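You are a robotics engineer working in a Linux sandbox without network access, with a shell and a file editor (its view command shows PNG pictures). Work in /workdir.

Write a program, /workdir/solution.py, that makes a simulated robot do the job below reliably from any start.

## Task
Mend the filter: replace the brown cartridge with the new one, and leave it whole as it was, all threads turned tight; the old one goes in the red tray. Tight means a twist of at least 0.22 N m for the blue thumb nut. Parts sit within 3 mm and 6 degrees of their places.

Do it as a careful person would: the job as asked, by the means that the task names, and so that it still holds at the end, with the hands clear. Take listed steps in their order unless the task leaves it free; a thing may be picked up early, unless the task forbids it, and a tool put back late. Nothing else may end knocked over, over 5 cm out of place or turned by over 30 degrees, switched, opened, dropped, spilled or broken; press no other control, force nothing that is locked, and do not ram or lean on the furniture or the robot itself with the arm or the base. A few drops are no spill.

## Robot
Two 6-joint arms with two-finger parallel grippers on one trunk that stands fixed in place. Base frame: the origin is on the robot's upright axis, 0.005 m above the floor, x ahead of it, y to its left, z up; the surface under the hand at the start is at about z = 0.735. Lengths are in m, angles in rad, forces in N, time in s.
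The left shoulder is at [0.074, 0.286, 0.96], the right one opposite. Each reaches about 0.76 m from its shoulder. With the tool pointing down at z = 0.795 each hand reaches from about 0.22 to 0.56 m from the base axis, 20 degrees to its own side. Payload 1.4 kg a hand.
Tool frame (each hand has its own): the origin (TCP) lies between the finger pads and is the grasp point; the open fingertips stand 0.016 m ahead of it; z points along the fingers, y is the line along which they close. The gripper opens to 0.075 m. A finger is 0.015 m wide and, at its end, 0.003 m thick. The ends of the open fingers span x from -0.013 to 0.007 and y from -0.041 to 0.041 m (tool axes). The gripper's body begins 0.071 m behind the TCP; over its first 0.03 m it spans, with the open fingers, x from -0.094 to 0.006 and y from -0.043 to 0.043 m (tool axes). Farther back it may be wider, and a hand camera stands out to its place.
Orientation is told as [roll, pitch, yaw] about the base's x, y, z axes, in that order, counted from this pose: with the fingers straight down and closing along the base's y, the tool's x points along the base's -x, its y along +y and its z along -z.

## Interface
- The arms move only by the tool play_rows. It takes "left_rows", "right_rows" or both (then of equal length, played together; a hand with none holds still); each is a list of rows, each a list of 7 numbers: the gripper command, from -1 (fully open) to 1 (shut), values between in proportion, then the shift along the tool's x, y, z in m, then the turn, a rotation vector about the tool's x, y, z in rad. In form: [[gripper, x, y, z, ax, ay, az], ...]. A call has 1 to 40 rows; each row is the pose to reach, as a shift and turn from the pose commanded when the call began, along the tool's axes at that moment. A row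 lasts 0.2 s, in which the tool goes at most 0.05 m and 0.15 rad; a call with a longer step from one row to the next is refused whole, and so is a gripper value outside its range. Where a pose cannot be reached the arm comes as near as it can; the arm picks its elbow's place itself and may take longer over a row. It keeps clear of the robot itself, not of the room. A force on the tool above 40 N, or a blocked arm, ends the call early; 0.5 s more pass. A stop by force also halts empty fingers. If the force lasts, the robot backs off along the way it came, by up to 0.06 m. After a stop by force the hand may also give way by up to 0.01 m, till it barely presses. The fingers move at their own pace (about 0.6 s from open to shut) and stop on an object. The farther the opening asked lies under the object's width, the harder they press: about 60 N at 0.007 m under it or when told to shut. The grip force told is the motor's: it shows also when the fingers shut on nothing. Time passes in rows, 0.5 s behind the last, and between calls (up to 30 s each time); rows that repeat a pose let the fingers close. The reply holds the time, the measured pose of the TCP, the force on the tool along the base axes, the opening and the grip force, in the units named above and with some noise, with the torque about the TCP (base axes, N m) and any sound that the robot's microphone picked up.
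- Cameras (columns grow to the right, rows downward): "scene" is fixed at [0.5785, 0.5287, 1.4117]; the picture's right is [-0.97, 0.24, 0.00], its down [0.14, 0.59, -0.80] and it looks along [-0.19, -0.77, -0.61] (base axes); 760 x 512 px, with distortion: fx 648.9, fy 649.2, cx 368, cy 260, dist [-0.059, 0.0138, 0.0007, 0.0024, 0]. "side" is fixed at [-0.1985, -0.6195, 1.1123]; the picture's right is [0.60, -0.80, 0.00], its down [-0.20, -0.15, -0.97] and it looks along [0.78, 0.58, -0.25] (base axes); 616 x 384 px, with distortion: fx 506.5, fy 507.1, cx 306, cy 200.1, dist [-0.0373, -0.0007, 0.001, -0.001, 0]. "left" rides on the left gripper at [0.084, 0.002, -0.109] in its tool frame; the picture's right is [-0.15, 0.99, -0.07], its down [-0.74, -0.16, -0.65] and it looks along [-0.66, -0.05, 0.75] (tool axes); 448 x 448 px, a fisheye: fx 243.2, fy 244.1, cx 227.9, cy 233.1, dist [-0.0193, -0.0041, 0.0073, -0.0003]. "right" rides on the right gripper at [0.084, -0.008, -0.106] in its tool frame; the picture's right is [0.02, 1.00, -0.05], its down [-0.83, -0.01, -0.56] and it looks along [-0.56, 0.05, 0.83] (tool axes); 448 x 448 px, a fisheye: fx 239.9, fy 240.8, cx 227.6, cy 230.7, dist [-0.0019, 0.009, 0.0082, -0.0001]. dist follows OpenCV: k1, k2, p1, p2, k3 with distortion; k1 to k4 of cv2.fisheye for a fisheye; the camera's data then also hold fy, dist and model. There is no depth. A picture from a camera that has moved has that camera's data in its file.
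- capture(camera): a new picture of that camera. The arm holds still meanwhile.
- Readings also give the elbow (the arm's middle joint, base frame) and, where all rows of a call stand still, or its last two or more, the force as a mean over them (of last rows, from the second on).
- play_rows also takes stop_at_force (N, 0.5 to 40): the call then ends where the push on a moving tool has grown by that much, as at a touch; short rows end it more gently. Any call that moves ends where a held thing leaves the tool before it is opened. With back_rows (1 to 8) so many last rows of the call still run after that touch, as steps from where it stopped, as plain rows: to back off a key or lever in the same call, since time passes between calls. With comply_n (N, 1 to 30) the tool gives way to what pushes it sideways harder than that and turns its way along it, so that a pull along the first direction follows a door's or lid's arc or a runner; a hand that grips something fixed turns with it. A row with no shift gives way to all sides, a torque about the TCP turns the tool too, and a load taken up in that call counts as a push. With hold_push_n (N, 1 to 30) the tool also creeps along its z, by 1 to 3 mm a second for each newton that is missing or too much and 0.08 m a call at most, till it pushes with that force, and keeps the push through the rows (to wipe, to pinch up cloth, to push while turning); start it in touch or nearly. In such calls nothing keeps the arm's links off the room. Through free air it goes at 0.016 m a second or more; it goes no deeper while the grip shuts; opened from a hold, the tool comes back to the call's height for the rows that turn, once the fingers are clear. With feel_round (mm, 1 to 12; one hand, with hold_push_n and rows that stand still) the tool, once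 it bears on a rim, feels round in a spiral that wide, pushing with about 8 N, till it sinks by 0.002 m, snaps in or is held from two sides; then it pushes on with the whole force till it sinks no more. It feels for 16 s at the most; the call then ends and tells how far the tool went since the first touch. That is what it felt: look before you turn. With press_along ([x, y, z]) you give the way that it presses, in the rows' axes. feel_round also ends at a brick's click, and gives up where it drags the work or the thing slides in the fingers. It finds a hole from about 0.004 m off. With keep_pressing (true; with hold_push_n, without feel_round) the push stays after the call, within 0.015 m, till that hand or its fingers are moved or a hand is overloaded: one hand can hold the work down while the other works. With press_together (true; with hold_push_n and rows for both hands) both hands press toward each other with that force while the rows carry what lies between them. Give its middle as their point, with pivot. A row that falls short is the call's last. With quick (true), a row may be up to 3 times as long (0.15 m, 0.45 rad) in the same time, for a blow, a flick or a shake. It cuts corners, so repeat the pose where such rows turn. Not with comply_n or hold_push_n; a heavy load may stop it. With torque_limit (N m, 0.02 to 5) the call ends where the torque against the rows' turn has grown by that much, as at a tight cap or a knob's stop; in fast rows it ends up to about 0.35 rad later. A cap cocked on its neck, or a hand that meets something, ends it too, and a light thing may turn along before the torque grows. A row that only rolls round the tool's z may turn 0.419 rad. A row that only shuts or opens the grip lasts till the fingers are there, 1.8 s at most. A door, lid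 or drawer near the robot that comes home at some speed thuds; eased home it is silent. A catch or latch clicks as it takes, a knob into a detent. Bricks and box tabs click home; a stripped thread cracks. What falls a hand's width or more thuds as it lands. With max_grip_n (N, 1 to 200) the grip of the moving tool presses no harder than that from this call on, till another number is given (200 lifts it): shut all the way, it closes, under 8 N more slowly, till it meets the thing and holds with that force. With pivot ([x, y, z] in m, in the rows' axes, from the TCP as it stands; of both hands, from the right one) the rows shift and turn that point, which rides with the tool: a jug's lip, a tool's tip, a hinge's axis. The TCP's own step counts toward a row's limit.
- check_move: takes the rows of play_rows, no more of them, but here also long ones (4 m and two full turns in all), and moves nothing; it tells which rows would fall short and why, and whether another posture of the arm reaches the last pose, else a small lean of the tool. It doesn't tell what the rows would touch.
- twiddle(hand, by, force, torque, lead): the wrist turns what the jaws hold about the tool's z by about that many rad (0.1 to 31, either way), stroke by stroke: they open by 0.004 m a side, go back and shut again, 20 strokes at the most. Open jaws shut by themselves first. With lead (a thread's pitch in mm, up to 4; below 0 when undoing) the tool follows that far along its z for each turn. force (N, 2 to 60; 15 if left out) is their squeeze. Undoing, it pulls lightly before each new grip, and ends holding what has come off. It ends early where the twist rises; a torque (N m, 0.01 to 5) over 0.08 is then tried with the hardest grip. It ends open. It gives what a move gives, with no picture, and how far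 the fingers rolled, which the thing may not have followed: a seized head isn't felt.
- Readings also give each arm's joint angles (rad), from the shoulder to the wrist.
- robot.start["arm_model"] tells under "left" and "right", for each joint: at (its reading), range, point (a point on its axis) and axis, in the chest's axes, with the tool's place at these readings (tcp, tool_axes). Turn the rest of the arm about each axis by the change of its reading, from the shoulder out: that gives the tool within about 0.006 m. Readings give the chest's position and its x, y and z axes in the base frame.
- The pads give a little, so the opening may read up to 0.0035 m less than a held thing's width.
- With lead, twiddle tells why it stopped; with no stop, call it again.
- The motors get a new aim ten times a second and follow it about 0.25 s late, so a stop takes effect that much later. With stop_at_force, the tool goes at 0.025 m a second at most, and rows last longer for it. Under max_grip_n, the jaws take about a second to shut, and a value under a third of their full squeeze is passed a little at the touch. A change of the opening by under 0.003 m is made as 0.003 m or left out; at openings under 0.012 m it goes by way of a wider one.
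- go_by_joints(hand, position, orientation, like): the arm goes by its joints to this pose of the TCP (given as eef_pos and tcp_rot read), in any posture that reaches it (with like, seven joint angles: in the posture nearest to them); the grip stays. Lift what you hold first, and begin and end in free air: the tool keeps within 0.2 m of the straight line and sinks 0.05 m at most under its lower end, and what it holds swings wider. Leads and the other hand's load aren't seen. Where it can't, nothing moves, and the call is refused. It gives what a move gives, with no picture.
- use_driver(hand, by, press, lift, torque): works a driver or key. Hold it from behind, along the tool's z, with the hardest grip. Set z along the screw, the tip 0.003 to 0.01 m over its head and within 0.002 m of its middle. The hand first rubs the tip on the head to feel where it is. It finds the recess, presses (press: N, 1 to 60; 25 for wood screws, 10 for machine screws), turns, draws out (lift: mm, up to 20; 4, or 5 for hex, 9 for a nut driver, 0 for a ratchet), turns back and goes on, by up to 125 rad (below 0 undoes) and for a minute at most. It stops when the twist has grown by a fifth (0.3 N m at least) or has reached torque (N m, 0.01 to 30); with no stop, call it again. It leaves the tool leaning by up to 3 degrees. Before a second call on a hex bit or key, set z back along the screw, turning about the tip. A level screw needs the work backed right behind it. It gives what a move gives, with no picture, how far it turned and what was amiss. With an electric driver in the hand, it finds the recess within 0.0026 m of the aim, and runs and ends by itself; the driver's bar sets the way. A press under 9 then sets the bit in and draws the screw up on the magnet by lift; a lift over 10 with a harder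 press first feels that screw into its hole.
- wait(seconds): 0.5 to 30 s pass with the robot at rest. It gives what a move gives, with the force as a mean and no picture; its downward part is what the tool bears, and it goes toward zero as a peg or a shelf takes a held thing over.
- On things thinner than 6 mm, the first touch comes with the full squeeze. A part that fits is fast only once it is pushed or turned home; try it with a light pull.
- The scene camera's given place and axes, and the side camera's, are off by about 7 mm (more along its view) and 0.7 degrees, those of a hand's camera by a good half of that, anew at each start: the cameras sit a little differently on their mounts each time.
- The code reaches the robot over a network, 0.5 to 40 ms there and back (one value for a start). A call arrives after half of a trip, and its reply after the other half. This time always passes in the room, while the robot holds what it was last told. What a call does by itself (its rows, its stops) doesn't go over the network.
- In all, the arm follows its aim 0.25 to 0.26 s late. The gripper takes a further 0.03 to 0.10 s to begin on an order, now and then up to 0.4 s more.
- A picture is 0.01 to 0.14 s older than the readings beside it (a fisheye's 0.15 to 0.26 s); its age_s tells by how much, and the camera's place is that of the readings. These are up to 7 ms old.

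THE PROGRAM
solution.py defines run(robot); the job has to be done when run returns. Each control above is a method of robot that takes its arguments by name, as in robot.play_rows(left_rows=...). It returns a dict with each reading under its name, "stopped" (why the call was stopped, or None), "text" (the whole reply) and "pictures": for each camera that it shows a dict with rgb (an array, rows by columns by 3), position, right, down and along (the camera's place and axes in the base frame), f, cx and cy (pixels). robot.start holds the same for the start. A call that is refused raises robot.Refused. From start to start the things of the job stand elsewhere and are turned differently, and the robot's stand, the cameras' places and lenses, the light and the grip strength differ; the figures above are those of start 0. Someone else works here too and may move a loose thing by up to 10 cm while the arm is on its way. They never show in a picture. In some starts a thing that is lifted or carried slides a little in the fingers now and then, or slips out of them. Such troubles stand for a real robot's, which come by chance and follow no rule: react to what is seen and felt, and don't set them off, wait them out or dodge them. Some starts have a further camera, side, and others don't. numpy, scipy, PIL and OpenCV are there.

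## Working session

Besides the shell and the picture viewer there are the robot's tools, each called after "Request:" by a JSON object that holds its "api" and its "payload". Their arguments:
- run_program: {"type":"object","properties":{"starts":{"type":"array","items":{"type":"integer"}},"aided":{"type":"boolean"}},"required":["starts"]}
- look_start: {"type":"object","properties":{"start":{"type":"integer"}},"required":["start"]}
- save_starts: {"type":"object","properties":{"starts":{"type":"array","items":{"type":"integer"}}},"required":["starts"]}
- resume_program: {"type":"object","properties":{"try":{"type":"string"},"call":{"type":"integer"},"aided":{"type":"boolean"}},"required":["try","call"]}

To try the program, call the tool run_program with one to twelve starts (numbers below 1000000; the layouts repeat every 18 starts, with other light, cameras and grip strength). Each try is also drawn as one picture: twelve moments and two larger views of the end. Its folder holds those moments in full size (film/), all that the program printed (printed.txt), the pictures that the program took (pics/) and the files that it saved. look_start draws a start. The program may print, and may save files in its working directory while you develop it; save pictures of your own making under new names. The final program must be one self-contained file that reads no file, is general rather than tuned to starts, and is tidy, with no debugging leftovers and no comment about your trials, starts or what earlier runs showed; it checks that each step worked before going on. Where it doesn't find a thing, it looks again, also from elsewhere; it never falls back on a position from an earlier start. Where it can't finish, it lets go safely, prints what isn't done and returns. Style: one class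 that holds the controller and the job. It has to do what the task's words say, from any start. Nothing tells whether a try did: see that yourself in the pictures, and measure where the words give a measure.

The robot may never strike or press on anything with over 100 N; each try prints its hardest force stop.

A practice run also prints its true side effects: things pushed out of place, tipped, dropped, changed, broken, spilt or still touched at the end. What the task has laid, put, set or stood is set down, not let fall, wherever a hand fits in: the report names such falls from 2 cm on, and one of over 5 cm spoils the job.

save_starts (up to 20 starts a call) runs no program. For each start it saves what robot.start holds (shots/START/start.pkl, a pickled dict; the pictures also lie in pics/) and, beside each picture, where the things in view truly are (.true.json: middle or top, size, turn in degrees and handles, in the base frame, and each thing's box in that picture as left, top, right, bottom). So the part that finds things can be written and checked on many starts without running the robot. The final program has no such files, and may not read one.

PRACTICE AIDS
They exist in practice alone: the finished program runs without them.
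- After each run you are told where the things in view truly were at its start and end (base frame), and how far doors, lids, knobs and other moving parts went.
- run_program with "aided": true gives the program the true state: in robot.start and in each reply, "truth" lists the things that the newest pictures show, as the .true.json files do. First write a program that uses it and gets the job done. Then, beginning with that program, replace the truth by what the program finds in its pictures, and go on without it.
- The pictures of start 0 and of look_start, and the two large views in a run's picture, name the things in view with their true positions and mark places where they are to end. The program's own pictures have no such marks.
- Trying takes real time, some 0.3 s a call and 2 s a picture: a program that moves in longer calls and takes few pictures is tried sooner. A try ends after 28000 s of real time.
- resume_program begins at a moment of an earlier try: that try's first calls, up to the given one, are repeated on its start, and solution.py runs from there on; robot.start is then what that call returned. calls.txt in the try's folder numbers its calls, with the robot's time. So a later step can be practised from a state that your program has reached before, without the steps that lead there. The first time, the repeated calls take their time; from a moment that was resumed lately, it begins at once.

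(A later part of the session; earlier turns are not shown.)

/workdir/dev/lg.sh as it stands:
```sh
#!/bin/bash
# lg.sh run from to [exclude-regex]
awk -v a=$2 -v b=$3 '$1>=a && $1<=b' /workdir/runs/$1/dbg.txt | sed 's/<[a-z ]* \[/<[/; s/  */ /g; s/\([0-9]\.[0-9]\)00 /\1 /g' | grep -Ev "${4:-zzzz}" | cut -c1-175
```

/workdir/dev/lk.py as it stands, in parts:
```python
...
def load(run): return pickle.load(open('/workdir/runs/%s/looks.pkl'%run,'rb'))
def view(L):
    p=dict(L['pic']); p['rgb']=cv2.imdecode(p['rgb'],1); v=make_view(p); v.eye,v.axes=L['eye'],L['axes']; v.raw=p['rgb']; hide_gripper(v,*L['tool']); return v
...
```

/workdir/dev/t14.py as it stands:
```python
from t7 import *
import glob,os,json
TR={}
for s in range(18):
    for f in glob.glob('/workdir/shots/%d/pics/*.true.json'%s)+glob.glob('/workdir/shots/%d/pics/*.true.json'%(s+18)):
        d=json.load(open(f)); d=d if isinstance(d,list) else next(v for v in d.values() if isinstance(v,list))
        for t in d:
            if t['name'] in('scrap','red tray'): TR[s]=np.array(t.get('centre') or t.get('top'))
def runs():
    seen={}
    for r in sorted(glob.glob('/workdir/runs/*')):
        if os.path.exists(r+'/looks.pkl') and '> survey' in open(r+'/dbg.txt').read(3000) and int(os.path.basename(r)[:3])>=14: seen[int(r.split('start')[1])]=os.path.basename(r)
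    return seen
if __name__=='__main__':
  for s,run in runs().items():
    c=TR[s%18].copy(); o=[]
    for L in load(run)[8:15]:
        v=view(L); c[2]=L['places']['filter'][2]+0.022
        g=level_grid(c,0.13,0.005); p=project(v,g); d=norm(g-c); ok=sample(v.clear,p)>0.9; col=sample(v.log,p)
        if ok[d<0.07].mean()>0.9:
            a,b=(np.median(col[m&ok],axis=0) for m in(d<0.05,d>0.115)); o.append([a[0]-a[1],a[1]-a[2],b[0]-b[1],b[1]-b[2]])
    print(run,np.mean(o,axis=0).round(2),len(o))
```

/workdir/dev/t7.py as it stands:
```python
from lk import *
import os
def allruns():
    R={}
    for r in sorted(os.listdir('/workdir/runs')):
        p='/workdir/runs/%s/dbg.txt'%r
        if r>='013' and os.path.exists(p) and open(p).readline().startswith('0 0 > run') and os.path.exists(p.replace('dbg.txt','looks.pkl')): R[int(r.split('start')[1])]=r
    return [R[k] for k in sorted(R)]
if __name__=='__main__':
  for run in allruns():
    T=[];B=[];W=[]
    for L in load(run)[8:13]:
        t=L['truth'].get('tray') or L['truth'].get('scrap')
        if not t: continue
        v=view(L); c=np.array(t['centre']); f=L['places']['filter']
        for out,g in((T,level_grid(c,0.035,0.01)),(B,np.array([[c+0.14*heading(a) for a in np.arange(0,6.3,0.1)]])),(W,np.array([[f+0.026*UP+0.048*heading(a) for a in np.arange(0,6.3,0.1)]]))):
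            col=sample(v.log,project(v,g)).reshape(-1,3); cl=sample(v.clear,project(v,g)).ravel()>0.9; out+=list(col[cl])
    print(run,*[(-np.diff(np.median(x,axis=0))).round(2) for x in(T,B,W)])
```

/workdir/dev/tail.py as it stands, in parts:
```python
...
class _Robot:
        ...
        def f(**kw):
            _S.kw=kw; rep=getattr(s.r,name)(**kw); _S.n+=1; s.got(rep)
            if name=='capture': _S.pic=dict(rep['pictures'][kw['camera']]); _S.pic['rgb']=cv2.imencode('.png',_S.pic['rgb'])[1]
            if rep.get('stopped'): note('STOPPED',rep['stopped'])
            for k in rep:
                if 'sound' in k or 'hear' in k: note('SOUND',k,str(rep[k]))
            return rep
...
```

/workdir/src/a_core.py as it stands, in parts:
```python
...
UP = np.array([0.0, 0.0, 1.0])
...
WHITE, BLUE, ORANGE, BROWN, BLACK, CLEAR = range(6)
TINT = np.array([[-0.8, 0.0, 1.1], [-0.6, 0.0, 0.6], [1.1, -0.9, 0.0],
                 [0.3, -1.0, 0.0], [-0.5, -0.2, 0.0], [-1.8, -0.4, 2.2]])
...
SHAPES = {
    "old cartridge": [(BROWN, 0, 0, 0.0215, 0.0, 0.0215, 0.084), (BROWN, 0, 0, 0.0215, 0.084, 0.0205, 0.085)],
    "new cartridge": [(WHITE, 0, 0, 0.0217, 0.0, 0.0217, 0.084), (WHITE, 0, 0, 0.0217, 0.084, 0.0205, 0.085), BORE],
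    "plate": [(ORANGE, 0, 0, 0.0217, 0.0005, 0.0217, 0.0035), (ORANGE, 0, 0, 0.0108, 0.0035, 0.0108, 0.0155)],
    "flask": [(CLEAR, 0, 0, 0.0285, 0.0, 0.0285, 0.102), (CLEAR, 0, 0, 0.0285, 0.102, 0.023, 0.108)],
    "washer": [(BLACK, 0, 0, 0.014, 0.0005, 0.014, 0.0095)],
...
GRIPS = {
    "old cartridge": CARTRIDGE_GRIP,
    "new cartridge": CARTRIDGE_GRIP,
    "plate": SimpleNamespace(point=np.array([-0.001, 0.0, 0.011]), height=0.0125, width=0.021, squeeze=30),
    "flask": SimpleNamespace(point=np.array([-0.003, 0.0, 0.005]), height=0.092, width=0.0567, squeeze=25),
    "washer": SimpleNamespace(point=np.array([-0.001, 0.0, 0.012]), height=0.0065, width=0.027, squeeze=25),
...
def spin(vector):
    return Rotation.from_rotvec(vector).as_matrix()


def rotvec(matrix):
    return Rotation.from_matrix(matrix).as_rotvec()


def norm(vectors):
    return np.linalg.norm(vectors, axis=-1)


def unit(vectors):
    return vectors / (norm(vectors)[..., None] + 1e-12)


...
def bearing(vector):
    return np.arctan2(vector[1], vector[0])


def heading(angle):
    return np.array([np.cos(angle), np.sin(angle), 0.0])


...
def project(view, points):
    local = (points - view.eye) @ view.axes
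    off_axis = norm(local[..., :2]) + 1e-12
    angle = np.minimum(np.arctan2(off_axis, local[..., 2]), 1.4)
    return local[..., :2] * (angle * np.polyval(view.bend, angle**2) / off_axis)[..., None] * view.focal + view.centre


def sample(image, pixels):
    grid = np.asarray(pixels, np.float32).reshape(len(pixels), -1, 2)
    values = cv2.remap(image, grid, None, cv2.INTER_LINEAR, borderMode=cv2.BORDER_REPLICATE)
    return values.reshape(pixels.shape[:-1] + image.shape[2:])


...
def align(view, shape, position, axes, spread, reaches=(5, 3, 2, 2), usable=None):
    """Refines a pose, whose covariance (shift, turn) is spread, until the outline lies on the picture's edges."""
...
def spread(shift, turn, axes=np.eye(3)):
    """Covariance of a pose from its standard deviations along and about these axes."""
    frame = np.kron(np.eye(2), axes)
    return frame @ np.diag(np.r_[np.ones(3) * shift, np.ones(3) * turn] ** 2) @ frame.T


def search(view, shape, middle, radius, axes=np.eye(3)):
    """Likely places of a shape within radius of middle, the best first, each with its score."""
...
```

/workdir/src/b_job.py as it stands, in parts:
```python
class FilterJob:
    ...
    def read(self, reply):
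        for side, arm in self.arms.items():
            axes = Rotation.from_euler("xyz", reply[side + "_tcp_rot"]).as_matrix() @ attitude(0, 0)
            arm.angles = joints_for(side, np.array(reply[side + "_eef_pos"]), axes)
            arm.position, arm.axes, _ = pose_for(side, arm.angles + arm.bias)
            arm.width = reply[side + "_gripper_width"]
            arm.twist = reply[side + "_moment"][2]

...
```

View /workdir/pics/o.png

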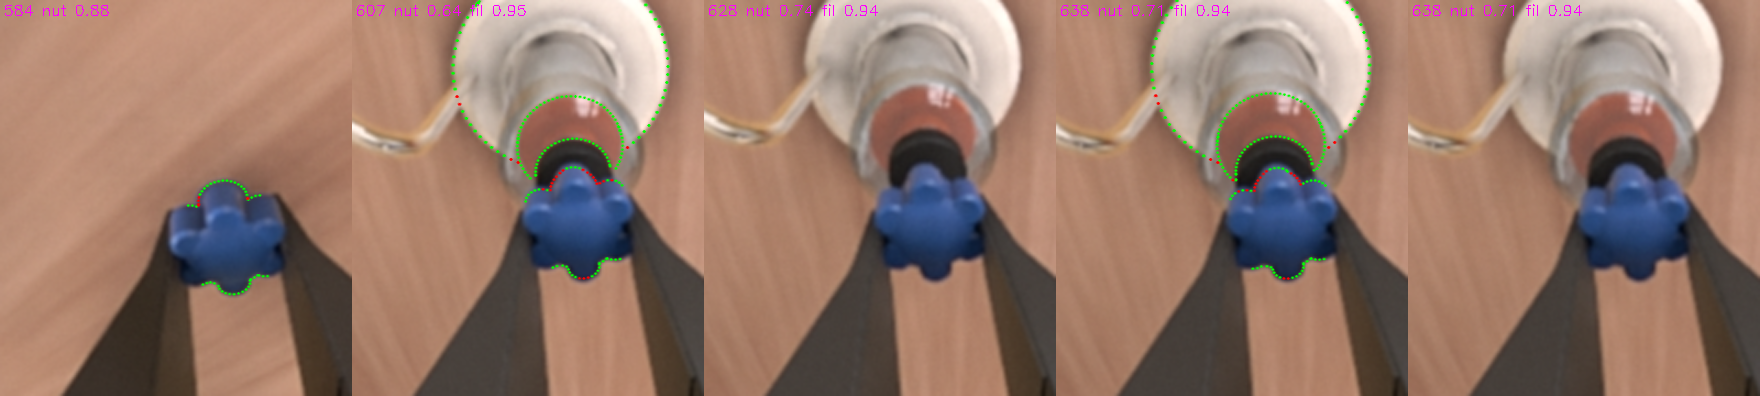

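```bash
cd /workdir && cat > dev/t16.py <<'E'
from t14 import *
def tryit(L,slides,swings,pushes=(0,)):
    v=view(L); h=L['held']; P,A,_=L['tool']; name=h['name']; shape=SHAPES[name]; hinge=A[:,1]
    pads=P+A@GRIPS[name].point; hang=P+A@h['first'][0]-pads; axes=A@h['first'][1]
    lever = np.block([[np.eye(3), np.cross(np.eye(3), hang).T], [np.zeros((3, 3)), np.eye(3)]])
    doubt = lever @ spread([0.0004, 0.0004 if name=='flask' else 0.001, 0.002], [0.02, 0.006, 0.03], spin(bearing(hinge) * UP)) @ lever.T
    o=[]
    for sl in slides:
      for sw in swings:
        for pu in pushes:
            t=spin(sw*hinge); f=align(v,shape,pads+t@(hang-sl*axes[:,2]+pu*np.cross(hinge,axes[:,2])),t@axes,doubt,(2,2,2) if name=='flask' else (4,3,2,2))
            ax=A.T@f.axes; o.append((f.quality,sl*1000,sw,pu*1000,*((f.position-P)@A*1000),np.degrees(np.arctan2(-ax[0,2],-ax[2,2]))))
    return np.array(sorted(o,reverse=True))
if __name__=='__main__':
    np.set_printoptions(suppress=True,precision=2,linewidth=150)
    for L in load('025_start106'):
        if L['n'] in(588,607): print(tryit(L,(0,.003,.006,.009),np.arange(-.5,.51,.1))[:5])
    # slides seen in all runs
    for s,run in runs().items():
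        done=set()
        for L in load(run):
            h=L['held']
            if not h: continue
            q=max([f['quality'] for k,f in L['fits'] if k==h['name']] or [-1])
            if q<0: continue
            d=(h['position']-h['first'][0])*1000; t=L['truth'].get(h['name'],{}).get('tilt')
            key=(h['name'],tuple(h['first'][0]))
            if (norm(d)>3.5 or q<0.5) and key not in done:
                done.add(key); print(run,L['n'],h['name'],'q%.2f'%q,d.round(1),'swing %.1f'%np.degrees(rotvec(h['axes']@h['first'][1].T)[1]),'true tilt',t)
E
cd dev; python3 t16.py
```

```text
[[  0.98   6.    -0.2    0.    -1.18   0.09  31.17  -6.12]
 [  0.97   9.    -0.3    0.    -3.54   0.08  31.86 -11.37]
 [  0.96   9.    -0.2    0.    -1.42   0.08  31.61  -5.92]
 [  0.9    9.    -0.4    0.    -5.52   0.11  32.05 -16.52]
 [  0.88   9.    -0.1    0.     0.1    0.06  31.48  -1.57]]
[[  0.66   9.    -0.2    0.    -2.91  -0.25  33.07  -6.42]
 [  0.65   6.    -0.1    0.     0.54   0.13  31.25  -0.71]
 [  0.62   9.    -0.3    0.    -5.93  -0.32  34.3  -11.91]
 [  0.61   9.    -0.1    0.    -0.01   0.02  31.92  -0.7 ]
 [  0.57   9.    -0.     0.     2.55   0.12  30.64   4.71]]
014_start0 337 old cartridge q0.27 [-0.4 -1.5 -1.1] swing -1.0 true tilt 2
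014_start14 377 old cartridge q0.32 [-0.3  0.1 -0.5] swing -0.9 true tilt 2
014_start14 529 flask q0.79 [-0.3  1.2  5.9] swing -1.7 true tilt 1
016_start2 322 old cartridge q0.41 [-0.   0.4 -1.9] swing -1.2 true tilt 2
014_start5 265 flask q0.84 [-0.2 -0.1  4.7] swing -1.5 true tilt 1
014_start5 327 old cartridge q0.29 [-0.6  0.7 -0.7] swing -1.6 true tilt 3
014_start5 509 flask q0.78 [-0.6 -0.6  6.1] swing -1.9 true tilt 0
016_start10 260 old cartridge q0.41 [-0.8 -0.1  0. ] swing 0.5 true tilt 1
016_start3 316 old cartridge q0.50 [-0.9 -0.2  0.3] swing 0.1 true tilt 1
016_start3 467 flask q0.71 [-0.7 -0.   6.9] swing -1.7 true tilt 1
016_start4 283 old cartridge q0.37 [-1.6 -0.7  1.1] swing -0.6 true tilt 2
016_start6 313 old cartridge q0.38 [-0.7  0.3  0.4] swing -0.5 true tilt 2
016_start7 338 old cartridge q0.39 [ 0.5  0.7 -0.3] swing -0.1 true tilt 2
016_start8 284 old cartridge q0.27 [-0.7  0.3 -0.4] swing -1.3 true tilt 3
016_start9 374 old cartridge q0.29 [ 0.5 -0.2  1.4] swing -0.3 true tilt 1
016_start9 407 new cartridge q0.98 [ 3.5  0.1 -1. ] swing 0.6 true tilt 0
017_start11 262 flask q0.80 [ 0.1 -0.6  6.2] swing -1.7 true tilt 2
017_start11 325 old cartridge q0.40 [-0.5  0.2  0.3] swing 0.4 true tilt 1
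017_start11 477 flask q0.83 [-0.8 -0.6  7. ] swing -2.2 true tilt 1
017_start12 250 flask q0.46 [0. 0. 0.] swing 0.0 true tilt 0
017_start13 308 old cartridge q0.48 [-1.  -0.7  0.5] swing -1.2 true tilt 2
017_start15 366 old cartridge q0.30 [-0.1  0.4 -0.3] swing -1.1 true tilt 1
017_start16 273 old cartridge q0.49 [-1.1 -0.8  0.3] swing -1.2 true tilt 1
017_start17 293 old cartridge q0.31 [ 0.4  0.3 -0.8] swing -0.9 true tilt 1
022_start18 392 old cartridge q0.31 [-0.8 -1.1 -0.4] swing -1.1 true tilt 1
022_start18 528 plate q1.00 [-4.6  0.1  0.9] swing -0.1 true tilt 0
022_start18 682 flask q0.83 [ 6.1 -1.   5. ] swing 1.8 true tilt 1
022_start18 821 flask q0.79 [ 5.  -0.9  6.2] swing 0.8 true tilt 1
022_start18 912 washer q0.33 [0. 0. 0.] swing 0.0 true tilt 4
017_start21 315 old cartridge q0.44 [-1.1 -0.2  0.6] swing -0.0 true tilt 1
017_start22 268 old cartridge q0.43 [-0.5  0.7 -0.1] swing 0.2 true tilt 2
017_start23 354 old cartridge q0.33 [-0.7 -0.5 -0.4] swing -1.2 true tilt 2
021_start24 433 old cartridge q0.37 [ 0.3 -1.1 -0.4] swing -0.4 true tilt 2
021_start26 360 old cartridge q0.33 [ 0.6  1.  -1.1] swing -0.6 true tilt 2
022_start28 272 old cartridge q0.46 [-0.6  0.4  0.3] swing 0.1 true tilt 1
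021_start29 245 flask q0.90 [-0.3 -0.2  5.4] swing -1.7 true tilt 1
021_start29 370 old cartridge q0.42 [ 0.  -0.2 -0.1] swing 0.3 true tilt 1
021_start30 427 old cartridge q0.47 [-0.8  0.2  0.5] swing -0.4 true tilt 3
021_start31 448 old cartridge q0.50 [-0.6 -0.3  0.2] swing -1.0 true tilt 2
021_start31 809 flask q0.86 [-0.7  0.5  4.5] swing -1.6 true tilt 1
022_start32 473 old cartridge q0.44 [ 0.2 -0.9 -1.9] swing -0.3 true tilt 1
022_start32 621 flask q0.77 [-0.1  0.5  5.8] swing -1.6 true tilt 1
022_start33 372 old cartridge q0.27 [-0.1 -0.1 -0.3] swing -0.8 true tilt 1
022_start34 280 plate q0.96 [-1.3  0.3  8.9] swing -0.0 true tilt 3
022_start34 351 old cartridge q0.38 [11.5  0.7  6.3] swing 0.9 true tilt 1
022_start35 351 old cartridge q0.28 [ 0.5 -0.7 -1. ] swing -0.9 true tilt 1
022_start35 527 flask q0.56 [10.2  0.2  5.8] swing 5.3 true tilt 6
022_start35 725 flask q0.82 [-0.6  1.6  4.8] swing -1.0 true tilt 1
022_start35 1018 nut q0.80 [-2.4 -0.2 -3.1] swing -1.4 true tilt 1
022_start36 331 old cartridge q0.32 [-0.7  0.9 -0.4] swing -1.0 true tilt 2
022_start36 761 washer q0.98 [1.9 0.1 6.7] swing 0.2 true tilt 2
025_start100 271 old cartridge q0.49 [ 0.9 -0.7  0.7] swing 0.0 true tilt None
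025_start101 323 old cartridge q0.46 [-1.7 -0.3  1. ] swing -0.8 true tilt None
025_start101 484 flask q0.78 [-0.4 -0.6  6.5] swing -2.1 true tilt None
025_start103 358 old cartridge q0.42 [ 0.4 -0.2 -1.3] swing -1.2 true tilt None
025_start103 446 plate q1.00 [-3.6 -0.2 -0.1] swing -0.0 true tilt None
025_start104 409 old cartridge q0.27 [-1.   1.7  0.1] swing -1.0 true tilt None
025_start104 571 flask q0.80 [-0.  -0.2  5.7] swing -1.6 true tilt None
025_start105 372 old cartridge q0.32 [-0.3  0.1 -0.4] swing -1.1 true tilt None
025_start106 328 new cartridge q0.79 [ 0.1 -0.2  8.7] swing -1.9 true tilt None
025_start106 590 nut q0.74 [0.2 0.1 8.1] swing -4.7 true tilt None
025_start107 297 old cartridge q0.32 [ 0.1 -1.  -1.1] swing -1.2 true tilt None
025_start108 362 old cartridge q0.34 [ 0.5 -0.9 -3.2] swing 0.3 true tilt None
025_start108 559 flask q0.48 [0. 0. 0.] swing 0.0 true tilt None
025_start109 279 old cartridge q0.46 [-0.5  1.1 -0.3] swing 0.5 true tilt None
025_start109 367 plate q1.00 [-4.5 -0.3 -0.6] swing 0.2 true tilt None
025_start110 337 old cartridge q0.42 [-0.1 -0.6 -0.9] swing -1.4 true tilt None
025_start111 330 old cartridge q0.47 [-0.6 -0.2  0.3] swing 0.6 true tilt None
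025_start111 420 plate q0.13 [0. 0. 0.] swing 0.0 true tilt None
025_start111 771 flask q0.77 [-0.8 -0.8  6.1] swing -1.6 true tilt None
```

```bash
cd /workdir && dev/lg.sh 025_start108 886 941 'at_rod|set_jaws|play 1 |> ' | cut -c1-120 | grep -E '^(88|89[01]|9[1-4])';  dev/lg.sh 025_start108 811 880 'at_rod|set_jaws|\.play|best_grip' | cut -c1-140; python3 dev/lk.py 025_start108 5 1.7 120,0,340,300 891 921r 927r 937r 941r >/dev/null
```

```text
886 1031 spot flask p=[340.0 -97.2 720.9] q=0.625 s=0.498 tilt[-0.1 -0.1] 
886 1031 spot flask p=[340.0 -97.4 721.0] q=0.646 s=0.501 tilt[-0.0 -0.1] 
886 1031 sight flask p=[340.0 -97.4 721.0] q=0.646 s=0.501 tilt[-0.0 -0.1] 
887 1032 .play 4 [336.3 -98.6 815.7] w 75.0 F [0.1, 0.3, 0.1] Mz -0.030
888 1034 .play 2 [336.6 -99.1 815.7] w 56.1 F [0.3, -0.1, -1.0] Mz 0.040
888 1034 < close_on True
889 1036 .play 7 [334.7 -99.7 818.8] w 56.1 F [-0.3, 0.0, -3.0] Mz -0.020
890 1038 .play 6 [334.3 -100.7 838.7] w 56.1 F [-0.1, 0.6, -1.8] Mz 0.010
891 1038 watch flask [37.5 -0.3 87.0] lean 25.479 
910 1057 spot filter p=[467.1 -11.9 724.3] q=0.824 s=0.770 tilt[-0.4 -0.1] 
910 1057 over_rod 0.060 err [0.4 -0.7 -1.0] foot [-0.0 -0.7 59.0] 
920 1064 < lower True
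921 1064 spot filter p=[467.3 -13.4 724.3] q=0.814 s=0.714 tilt[-0.3 0.1] 
921 1064 over_rod 0.026 err [0.7 2.2 20.8] foot [0.9 2.3 46.8] 
922 1070 .play 29 [468.2 -12.4 863.8] w 55.9 F [-1.8, -1.1, -0.3] Mz 0.010
926 1073 < lower True
927 1073 spot filter p=[468.0 -15.3 724.3] q=0.827 s=0.726 tilt[-0.3 0.3] 
927 1073 over_rod 0.026 err [1.6 5.0 18.0] foot [2.6 6.5 44.1] 
928 1080 .play 29 [467.6 -13.0 852.5] w 55.9 F [0.1, 1.3, -1.2] Mz 0.010
936 1085 < lower True
937 1085 spot filter p=[467.9 -15.9 724.5] q=0.760 s=0.639 tilt[-0.3 0.3] 
937 1085 over_rod 0.026 err [1.2 5.4 -0.8] foot [1.3 7.3 25.3] 
939 1087 .play 2 [467.3 -13.8 844.5] w 75.0 F [-1.8, -0.7, 0.2] Mz 0.020
940 1090 .play 9 [468.0 -14.4 919.6] w 75.0 F [-0.7, 0.5, -0.8] Mz 0.000
940 1090 < best_grip (0.491 1.306 0.436)
941 1091 .play 4 [467.9 -13.8 939.8] w 38.9 F [3.3, 2.4, 1.6] Mz 0.000
811 905 ! thread_on RuntimeError('the flask does not go down the rod')
811 905 ! mount RuntimeError('the flask does not go down the rod')
811 905 > recover flask
811 905 > lift
813 909 > free_spot flask 0.522 [466.6 -16.2 724.9]
813 909 < free_spot ([340.1 -102.1 722.2] 0.615)
813 909 > stand [340.1 -102.1 722.2] 0.615
817 916 watch flask [42.8 -0.0 84.4] lean 29.929 
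818 918 > lower [336.0 -105.0 824.7] M 0.025
825 923 < lower True
825 923 > let_go
828 927 > seek flask
831 931 > spot_any . flask [344.7 -97.6 724.9] 0.160
831 931 > spot_any . flask [466.6 -16.2 750.9] 0.060
831 931 < spot_any p=[451.5 -84.5 760.4] q=0.630 s=0.565 tilt[-14.1 55.5]
835 938 > spot_any . flask [438.2 -32.1 750.9] 0.025
837 940 > spot_any . flask [344.7 -97.6 724.9] 0.240
837 940 > spot_any . flask [466.6 -16.2 750.9] 0.060
839 948 > spot_any . flask [344.7 -97.6 724.9] 0.320
839 948 < spot_any p=[605.1 -237.1 755.4] q=0.508 s=0.645 tilt[-56.1 11.5]
843 959 > spot_any . flask [552.2 -226.3 724.9] 0.025
843 959 > spot_any . flask [466.6 -16.2 750.9] 0.060
843 959 < spot_any p=[426.3 -74.4 763.1] q=0.620 s=0.622 tilt[4.7 57.1]
847 965 > spot_any . flask [430.8 -20.5 750.9] 0.025
849 967 > spot_any . flask [344.7 -97.6 724.9] 0.400
849 967 < spot_any p=[50.2 283.1 756.2] q=0.5 s=0.676 tilt[57.3 -0.2]
853 978 > spot_any . flask [104.2 282.8 724.9] 0.025
853 978 > spot_any . flask [466.6 -16.2 750.9] 0.060
853 978 < spot_any p=[450.8 -85.4 760.0] q=0.602 s=0.585 tilt[-12.3 55.9]
857 986 > spot_any . flask [439.1 -32.6 750.9] 0.025
857 986 ! seek RuntimeError('the flask is lost')
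857 986 ! recover RuntimeError('the flask is lost')
857 986 > recover flask
859 989 > seek flask
861 991 > spot_any . flask [344.7 -97.6 724.9] 0.160
861 991 < spot_any p=[358.6 -155.1 754.8] q=0.615 s=0.599 tilt[10.5 56.3]
865 998 > spot_any . flask [368.5 -102.0 724.9] 0.025
865 998 > spot_any . flask [466.6 -16.2 750.9] 0.060
867 1001 > spot_any . flask [344.7 -97.6 724.9] 0.240
867 1001 > spot_any . flask [466.6 -16.2 750.9] 0.060
869 1009 > spot_any . flask [344.7 -97.6 724.9] 0.320
869 1009 < spot_any p=[344.0 -96.3 718.1] q=0.719 s=0.676 tilt[-0.3 -0.1]
873 1018 > spot_any . flask [343.8 -96.4 724.9] 0.025
873 1018 < spot_any p=[344.4 -103.4 717.8] q=0.792 s=0.782 tilt[0.0 0.1] p=[343.3 -98.7 717.3] q=0.844 s=0.658 tilt[-0.3 0.1]
873 1018 SEEK flask [343.3 -98.7 717.3] [0.0 0.0 100.0] 
873 1018 > take flask [470.8 -14.1 750.0]
875 1022 > close_on flask 0.618 0.436 (0.022 0.008 0.000)
876 1022 spot flask p=[341.2 -96.4 717.7] q=0.615 s=0.531 tilt[0.0 -0.0] 
876 1022 spot flask p=[341.7 -96.1 717.0] q=0.625 s=0.519 tilt[0.3 0.1] 
876 1022 sight flask p=[341.2 -96.4 717.7] q=0.615 s=0.531 tilt[0.0 -0.0] 
878 1024 spot flask p=[340.5 -96.6 719.3] q=0.552 s=0.429 tilt[-0.1 0.1] 
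878 1024 spot flask p=[339.8 -100.3 720.1] q=0.490 s=0.582 tilt[-0.2 -0.1] 
878 1024 sight flask p=[339.8 -100.3 720.1] q=0.490 s=0.582 tilt[-0.2 -0.1] 
880 1026 spot flask p=[341.2 -98.9 720.3] q=0.594 s=0.610 tilt[-0.0 -0.2] 
880 1026 sight flask p=[341.2 -98.9 720.3] q=0.594 s=0.610 tilt[-0.0 -0.2] 
```

View /workdir/pics/o.png

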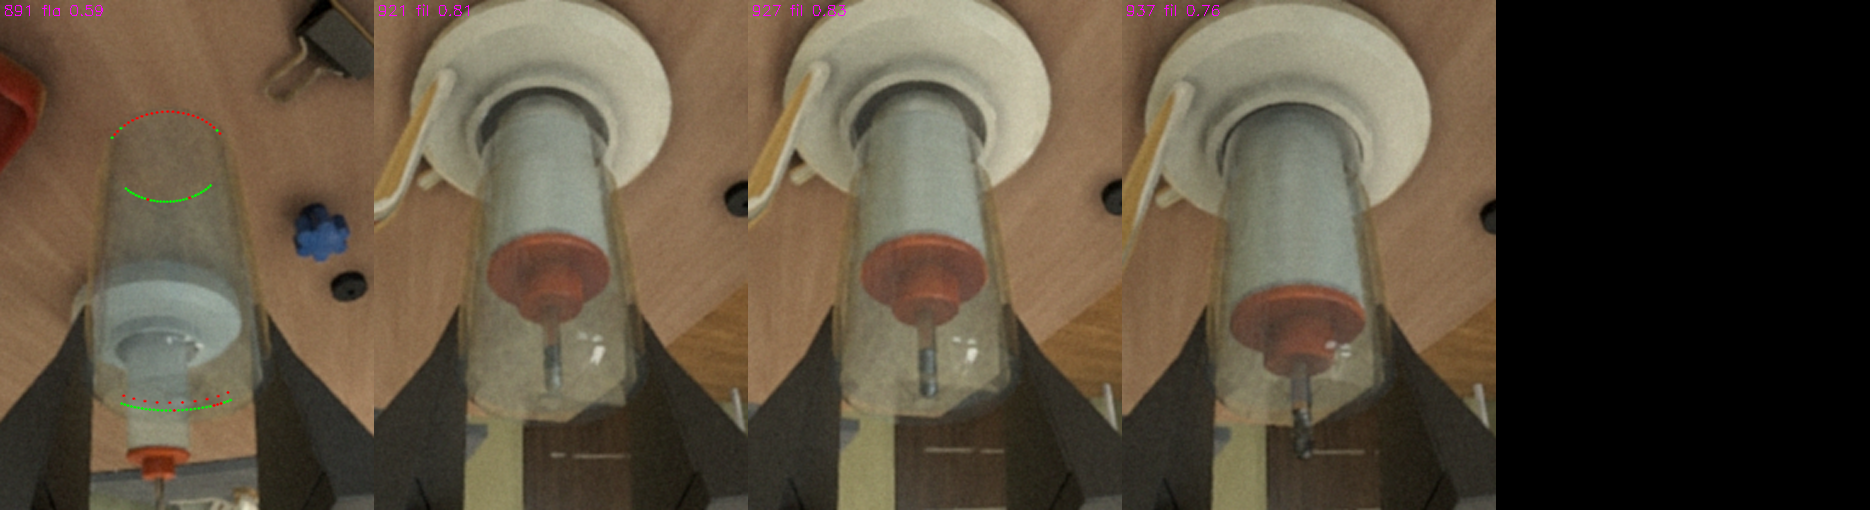

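```bash
cd /workdir && cat > dev/t17.py <<'E'
from t14 import *
import re
def cases():
  for s,run in runs().items():
    txt=open('/workdir/runs/%s/dbg.txt'%run).read().split('\n'); Ls=load(run)
    if any('DROP flask' in l for l in txt): continue
    on=[L for L in Ls if 'flask' in L['places']]
    held=[L for L in Ls if L['held'] and L['held']['name']=='flask' and 'new cartridge' in L['stack']]
    if not held: continue
    H=held[-1]; first=[L for L in held if np.allclose(L['held']['first'][0],H['held']['first'][0])]
    B=[L for L in on if L['n']<first[0]['n']][-1]
    l=[l for l in txt if l.startswith('%d '%H['n']) and 'over_rod 0.026' in l]
    if not l: continue
    err=np.array(re.search(r'err \[(.*?)\]',l[0])[1].split(),float)
    yield s,run,on[0],B,first,err
if __name__=='__main__':
  for s,run,A,B,first,err in cases():
    H=first[-1]; yaw=bearing(H['tool'][1][:,1])-np.pi/2; f=max([f for k,f in B['fits'] if k=='flask'],key=lambda f:f['quality']); y2=bearing(B['tool'][1][:,1])-np.pi/2
    fm=lambda v:' '.join('%5.1f'%x for x in v)
    print('%3d'%s,'err',fm(spin(-yaw*UP)@err),'| fit-parked',fm(1000*spin(-y2*UP)@(f['position']-A['places']['flask'])),'| parked-filter z %.1f'%(1000*(A['places']['flask']-A['places']['filter'])[2]),'q %.2f near %.1f'%(f['quality'],f['matched'][:26].mean()),'slid',fm(1000*(H['held']['position']-H['held']['first'][0])[[0,2]]))
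E
cd dev; python3 t17.py
```

```text
  0 err   5.5  -0.5  -5.5 | fit-parked   3.2   1.6  -6.3 | parked-filter z 2.2 q 0.61 near 0.3 slid   0.8  -0.6
  1 err   0.8  -0.5  -0.7 | fit-parked   1.4  -0.6   0.9 | parked-filter z 1.3 q 0.76 near 0.6 slid   0.4   0.6
 14 err   1.2   0.8  -4.3 | fit-parked  61.2 -21.8   0.0 | parked-filter z 2.3 q 0.86 near 0.9 slid  -0.2   5.9
  2 err   1.0  -0.4  -0.8 | fit-parked   1.4   0.4   0.0 | parked-filter z -0.7 q 0.77 near 0.4 slid   1.4  -0.7
  5 err   0.6  -0.4   0.9 | fit-parked  -1.6  -2.2   0.1 | parked-filter z 3.9 q 0.76 near 0.7 slid   0.7  -0.5
 10 err   0.9  -0.3  -0.1 | fit-parked   2.7   0.8   0.2 | parked-filter z -0.4 q 0.71 near 0.3 slid   1.4  -0.6
  3 err   0.2   0.5  -4.1 | fit-parked -33.4 -46.1   2.2 | parked-filter z 0.1 q 0.76 near 0.7 slid  -0.6   6.9
  4 err   0.4  -0.5  -1.2 | fit-parked   1.6   0.1  -0.1 | parked-filter z -0.3 q 0.80 near 0.7 slid   1.3  -0.0
  7 err   4.7   0.3   4.3 | fit-parked   6.0   1.2  -6.2 | parked-filter z -0.2 q 0.56 near 0.2 slid   0.8  -0.7
  8 err   1.3   0.9  -0.7 | fit-parked   2.1  -0.9  -0.7 | parked-filter z -1.3 q 0.79 near 0.3 slid   1.7  -0.9
  9 err   1.3   1.2  -0.1 | fit-parked   1.0  -1.1   0.5 | parked-filter z -1.4 q 0.81 near 0.7 slid   2.2  -1.0
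 11 err  -0.1   0.2   1.6 | fit-parked  -4.1  -0.9   6.1 | parked-filter z -4.1 q 0.88 near 1.0 slid  -0.7   7.1
 12 err   0.9   0.1  -4.6 | fit-parked  -1.0  -0.1 -16.0 | parked-filter z 15.8 q 0.71 near 0.6 slid   0.2   4.2
 13 err   0.9  -0.7  -0.5 | fit-parked   1.6   0.5  -0.5 | parked-filter z 3.4 q 0.81 near 0.7 slid   1.1   0.1
 15 err   0.1  -0.1  -0.9 | fit-parked   0.6   0.2  -0.1 | parked-filter z -0.5 q 0.91 near 0.9 slid   0.8  -0.3
 16 err   0.6  -0.2  -0.3 | fit-parked -34.2 -69.9   0.6 | parked-filter z 0.6 q 0.81 near 0.7 slid   1.1  -0.3
 18 err  -0.3   0.0   5.9 | fit-parked   3.0  -1.3  -5.7 | parked-filter z 1.3 q 0.81 near 0.8 slid   5.1   6.3
 19 err   2.0   0.2  -1.1 | fit-parked   2.5  -1.7  -0.0 | parked-filter z -2.1 q 0.76 near 0.2 slid   1.8  -0.6
 20 err  -0.1  -0.2  -0.6 | fit-parked   0.7  -1.0   1.0 | parked-filter z -1.6 q 0.86 near 0.7 slid   1.3  -0.4
 21 err   1.1   0.5   0.5 | fit-parked   0.9   0.0   0.3 | parked-filter z 1.0 q 0.86 near 0.9 slid   1.5  -0.8
 22 err   2.6   0.2   4.3 | fit-parked   3.3  -0.2  -1.5 | parked-filter z -0.1 q 0.67 near 0.3 slid   1.7   2.6
 23 err   0.6   0.3   0.5 | fit-parked  -2.0  -0.5   0.5 | parked-filter z 2.8 q 0.90 near 1.0 slid   1.5  -1.9
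 28 err   1.1   0.3  -1.2 | fit-parked   1.9   1.0   0.2 | parked-filter z -0.7 q 0.64 near 0.0 slid   1.3   0.9
 32 err   0.5   0.1  -4.0 | fit-parked  -0.9   2.2   0.9 | parked-filter z 1.5 q 0.85 near 1.0 slid  -0.3   5.9
 33 err   0.4   0.5  -0.4 | fit-parked  -0.9   1.5  -0.2 | parked-filter z 0.5 q 0.78 near 0.7 slid   0.5   0.5
 34 err   0.4  -0.4   0.1 | fit-parked 124.0 -225.2   2.2 | parked-filter z 0.0 q 0.75 near 0.5 slid   1.2  -0.6
 35 err  -0.2   1.7   5.3 | fit-parked   2.0  -0.9  -0.3 | parked-filter z -0.9 q 0.91 near 0.9 slid  -0.4   4.8
100 err   1.8  -0.6  -1.6 | fit-parked   2.4   0.4  -0.2 | parked-filter z -0.2 q 0.71 near 0.2 slid   1.8   0.1
101 err   0.0   0.0   4.9 | fit-parked  -4.3  -2.3   6.1 | parked-filter z -3.8 q 0.79 near 0.8 slid  -0.4   6.9
103 err  -0.4   0.6   0.4 | fit-parked  -2.1  -0.6   0.3 | parked-filter z -1.0 q 0.76 near 0.6 slid   0.9  -0.2
104 err   0.6   0.1  -4.1 | fit-parked  -2.0   1.1  -0.4 | parked-filter z 0.4 q 0.78 near 0.9 slid  -0.1   5.7
105 err   0.9  -0.0  -0.4 | fit-parked   2.3   0.3  -0.2 | parked-filter z 0.8 q 0.61 near 0.1 slid   1.8   0.0
106 err   2.1  -0.2  -2.6 | fit-parked   2.6   0.0  -1.0 | parked-filter z -0.4 q 0.69 near 0.2 slid   1.1   0.4
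107 err  -0.7   0.4  -0.5 | fit-parked   0.6  -1.4   0.2 | parked-filter z -0.6 q 0.95 near 0.9 slid   1.2  -1.0
108 err   5.5   0.2  -0.8 | fit-parked   0.7   3.8  -6.0 | parked-filter z 1.7 q 0.65 near 0.6 slid   1.4  -0.7
109 err   1.1   0.2  -1.3 | fit-parked   1.5  -0.5  -0.8 | parked-filter z -2.3 q 0.59 near 0.0 slid   1.8  -0.7
110 err   1.9   0.3  -2.0 | fit-parked   3.3  -0.6  -0.8 | parked-filter z -1.9 q 0.73 near 0.2 slid   1.6  -1.0
111 err   0.3  -0.5   0.6 | fit-parked   0.3   0.5   0.8 | parked-filter z 0.8 q 0.80 near 0.8 slid   0.6   0.1
```

```bash
cd /workdir && cat > dev/t18.py <<'E'
from t17 import *
ims=[];prof=[]
for s,run,A,B,first,err in cases():
    f=max([f for k,f in B['fits'] if k=='flask'],key=lambda f:f['quality'])
    if s in(0,7,108,18,22): continue
    v=view(B); P,AX=f['position'],f['axes']; eye=(v.eye-P)@AX
    half=np.arccos(0.0285/norm(eye[:2])); rr=np.arange(0.019,0.036,0.00025); row=[]
    for sg in(1,-1):
        h=heading(bearing(eye)+sg*half)
        pts=rr[None,:,None]*h+np.linspace(0.005,0.1,60)[:,None,None]*UP
        px=project(v,P+pts@AX.T); row.append(sample(v.rgb,px)); 
        c=sample(v.log,px); ok=(sample(v.clear,px)>0.9).all(1); ok[:10]=False
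        if ok.sum()>5: prof.append(np.median((c-c[:,-6:].mean(1,keepdims=True))[ok],axis=0))
    bend=np.array([0.021,0.101]); out=unit(np.array([eye[2]-bend[1],norm(eye[:2])+bend[0]]))
    rz=bend+(rr-0.0285+0.0068)[:,None]*out
    pts=np.array([rz[:,[0]]*heading(bearing(eye)+np.pi+a)+rz[:,[1]]*UP for a in np.linspace(-.95,.95,60)])
    row.append(sample(v.rgb,project(v,P+pts@AX.T)))
    im=np.vstack(row).clip(0,255).astype(np.uint8); im[::6,38]=(0,255,0); ims.append(np.pad(im,((0,3),(0,3),(0,0))))
ims=ims[:32]
cv2.imwrite('/workdir/pics/o.png',cv2.resize(np.vstack([np.hstack(ims[i:i+16]) for i in(0,16)])[...,::-1],None,fx=1.5,fy=1.5))
p=np.array(prof); np.set_printoptions(suppress=True,precision=2,linewidth=200)
for i in range(14,56,3): print('%.2f'%(rr[i]*1000),np.median(p[:,i],axis=0),'clear',np.percentile(p[:,i]@TINT[CLEAR],[10,50,90]),'g-r',np.percentile(p[:,i]@[-1,1,0],[10,50,90]))
E
cd dev; python3 t18.py
```

```text
22.50 [-0.25 -0.18  0.03] clear [0.27 0.61 0.9 ] g-r [0.02 0.07 0.14]
23.25 [-0.26 -0.2  -0.01] clear [0.21 0.57 0.86] g-r [0.01 0.06 0.13]
24.00 [-0.27 -0.21 -0.04] clear [0.18 0.53 0.81] g-r [-0.    0.04  0.12]
24.75 [-0.26 -0.21 -0.05] clear [0.17 0.49 0.76] g-r [-0.01  0.03  0.11]
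25.50 [-0.23 -0.18 -0.04] clear [0.14 0.43 0.71] g-r [-0.02  0.03  0.1 ]
26.25 [-0.18 -0.15 -0.03] clear [0.1  0.36 0.64] g-r [-0.02  0.02  0.08]
27.00 [-0.16 -0.14 -0.03] clear [0.06 0.28 0.55] g-r [-0.03  0.01  0.07]
27.75 [-0.13 -0.12 -0.03] clear [0.03 0.23 0.47] g-r [-0.04  0.01  0.06]
28.50 [-0.09 -0.07 -0.01] clear [-0.01  0.17  0.4 ] g-r [-0.03  0.    0.05]
29.25 [-0.05 -0.04  0.01] clear [-0.02  0.12  0.31] g-r [-0.03  0.    0.04]
30.00 [-0.01 -0.01  0.02] clear [-0.02  0.06  0.21] g-r [-0.02 -0.    0.03]
30.75 [-0.   -0.    0.01] clear [-0.01  0.03  0.1 ] g-r [-0.01 -0.    0.02]
31.50 [-0. -0.  0.] clear [-0.01  0.    0.04] g-r [-0.01 -0.    0.01]
32.25 [-0. -0. -0.] clear [-0.02 -0.    0.01] g-r [-0. -0.  0.]
```

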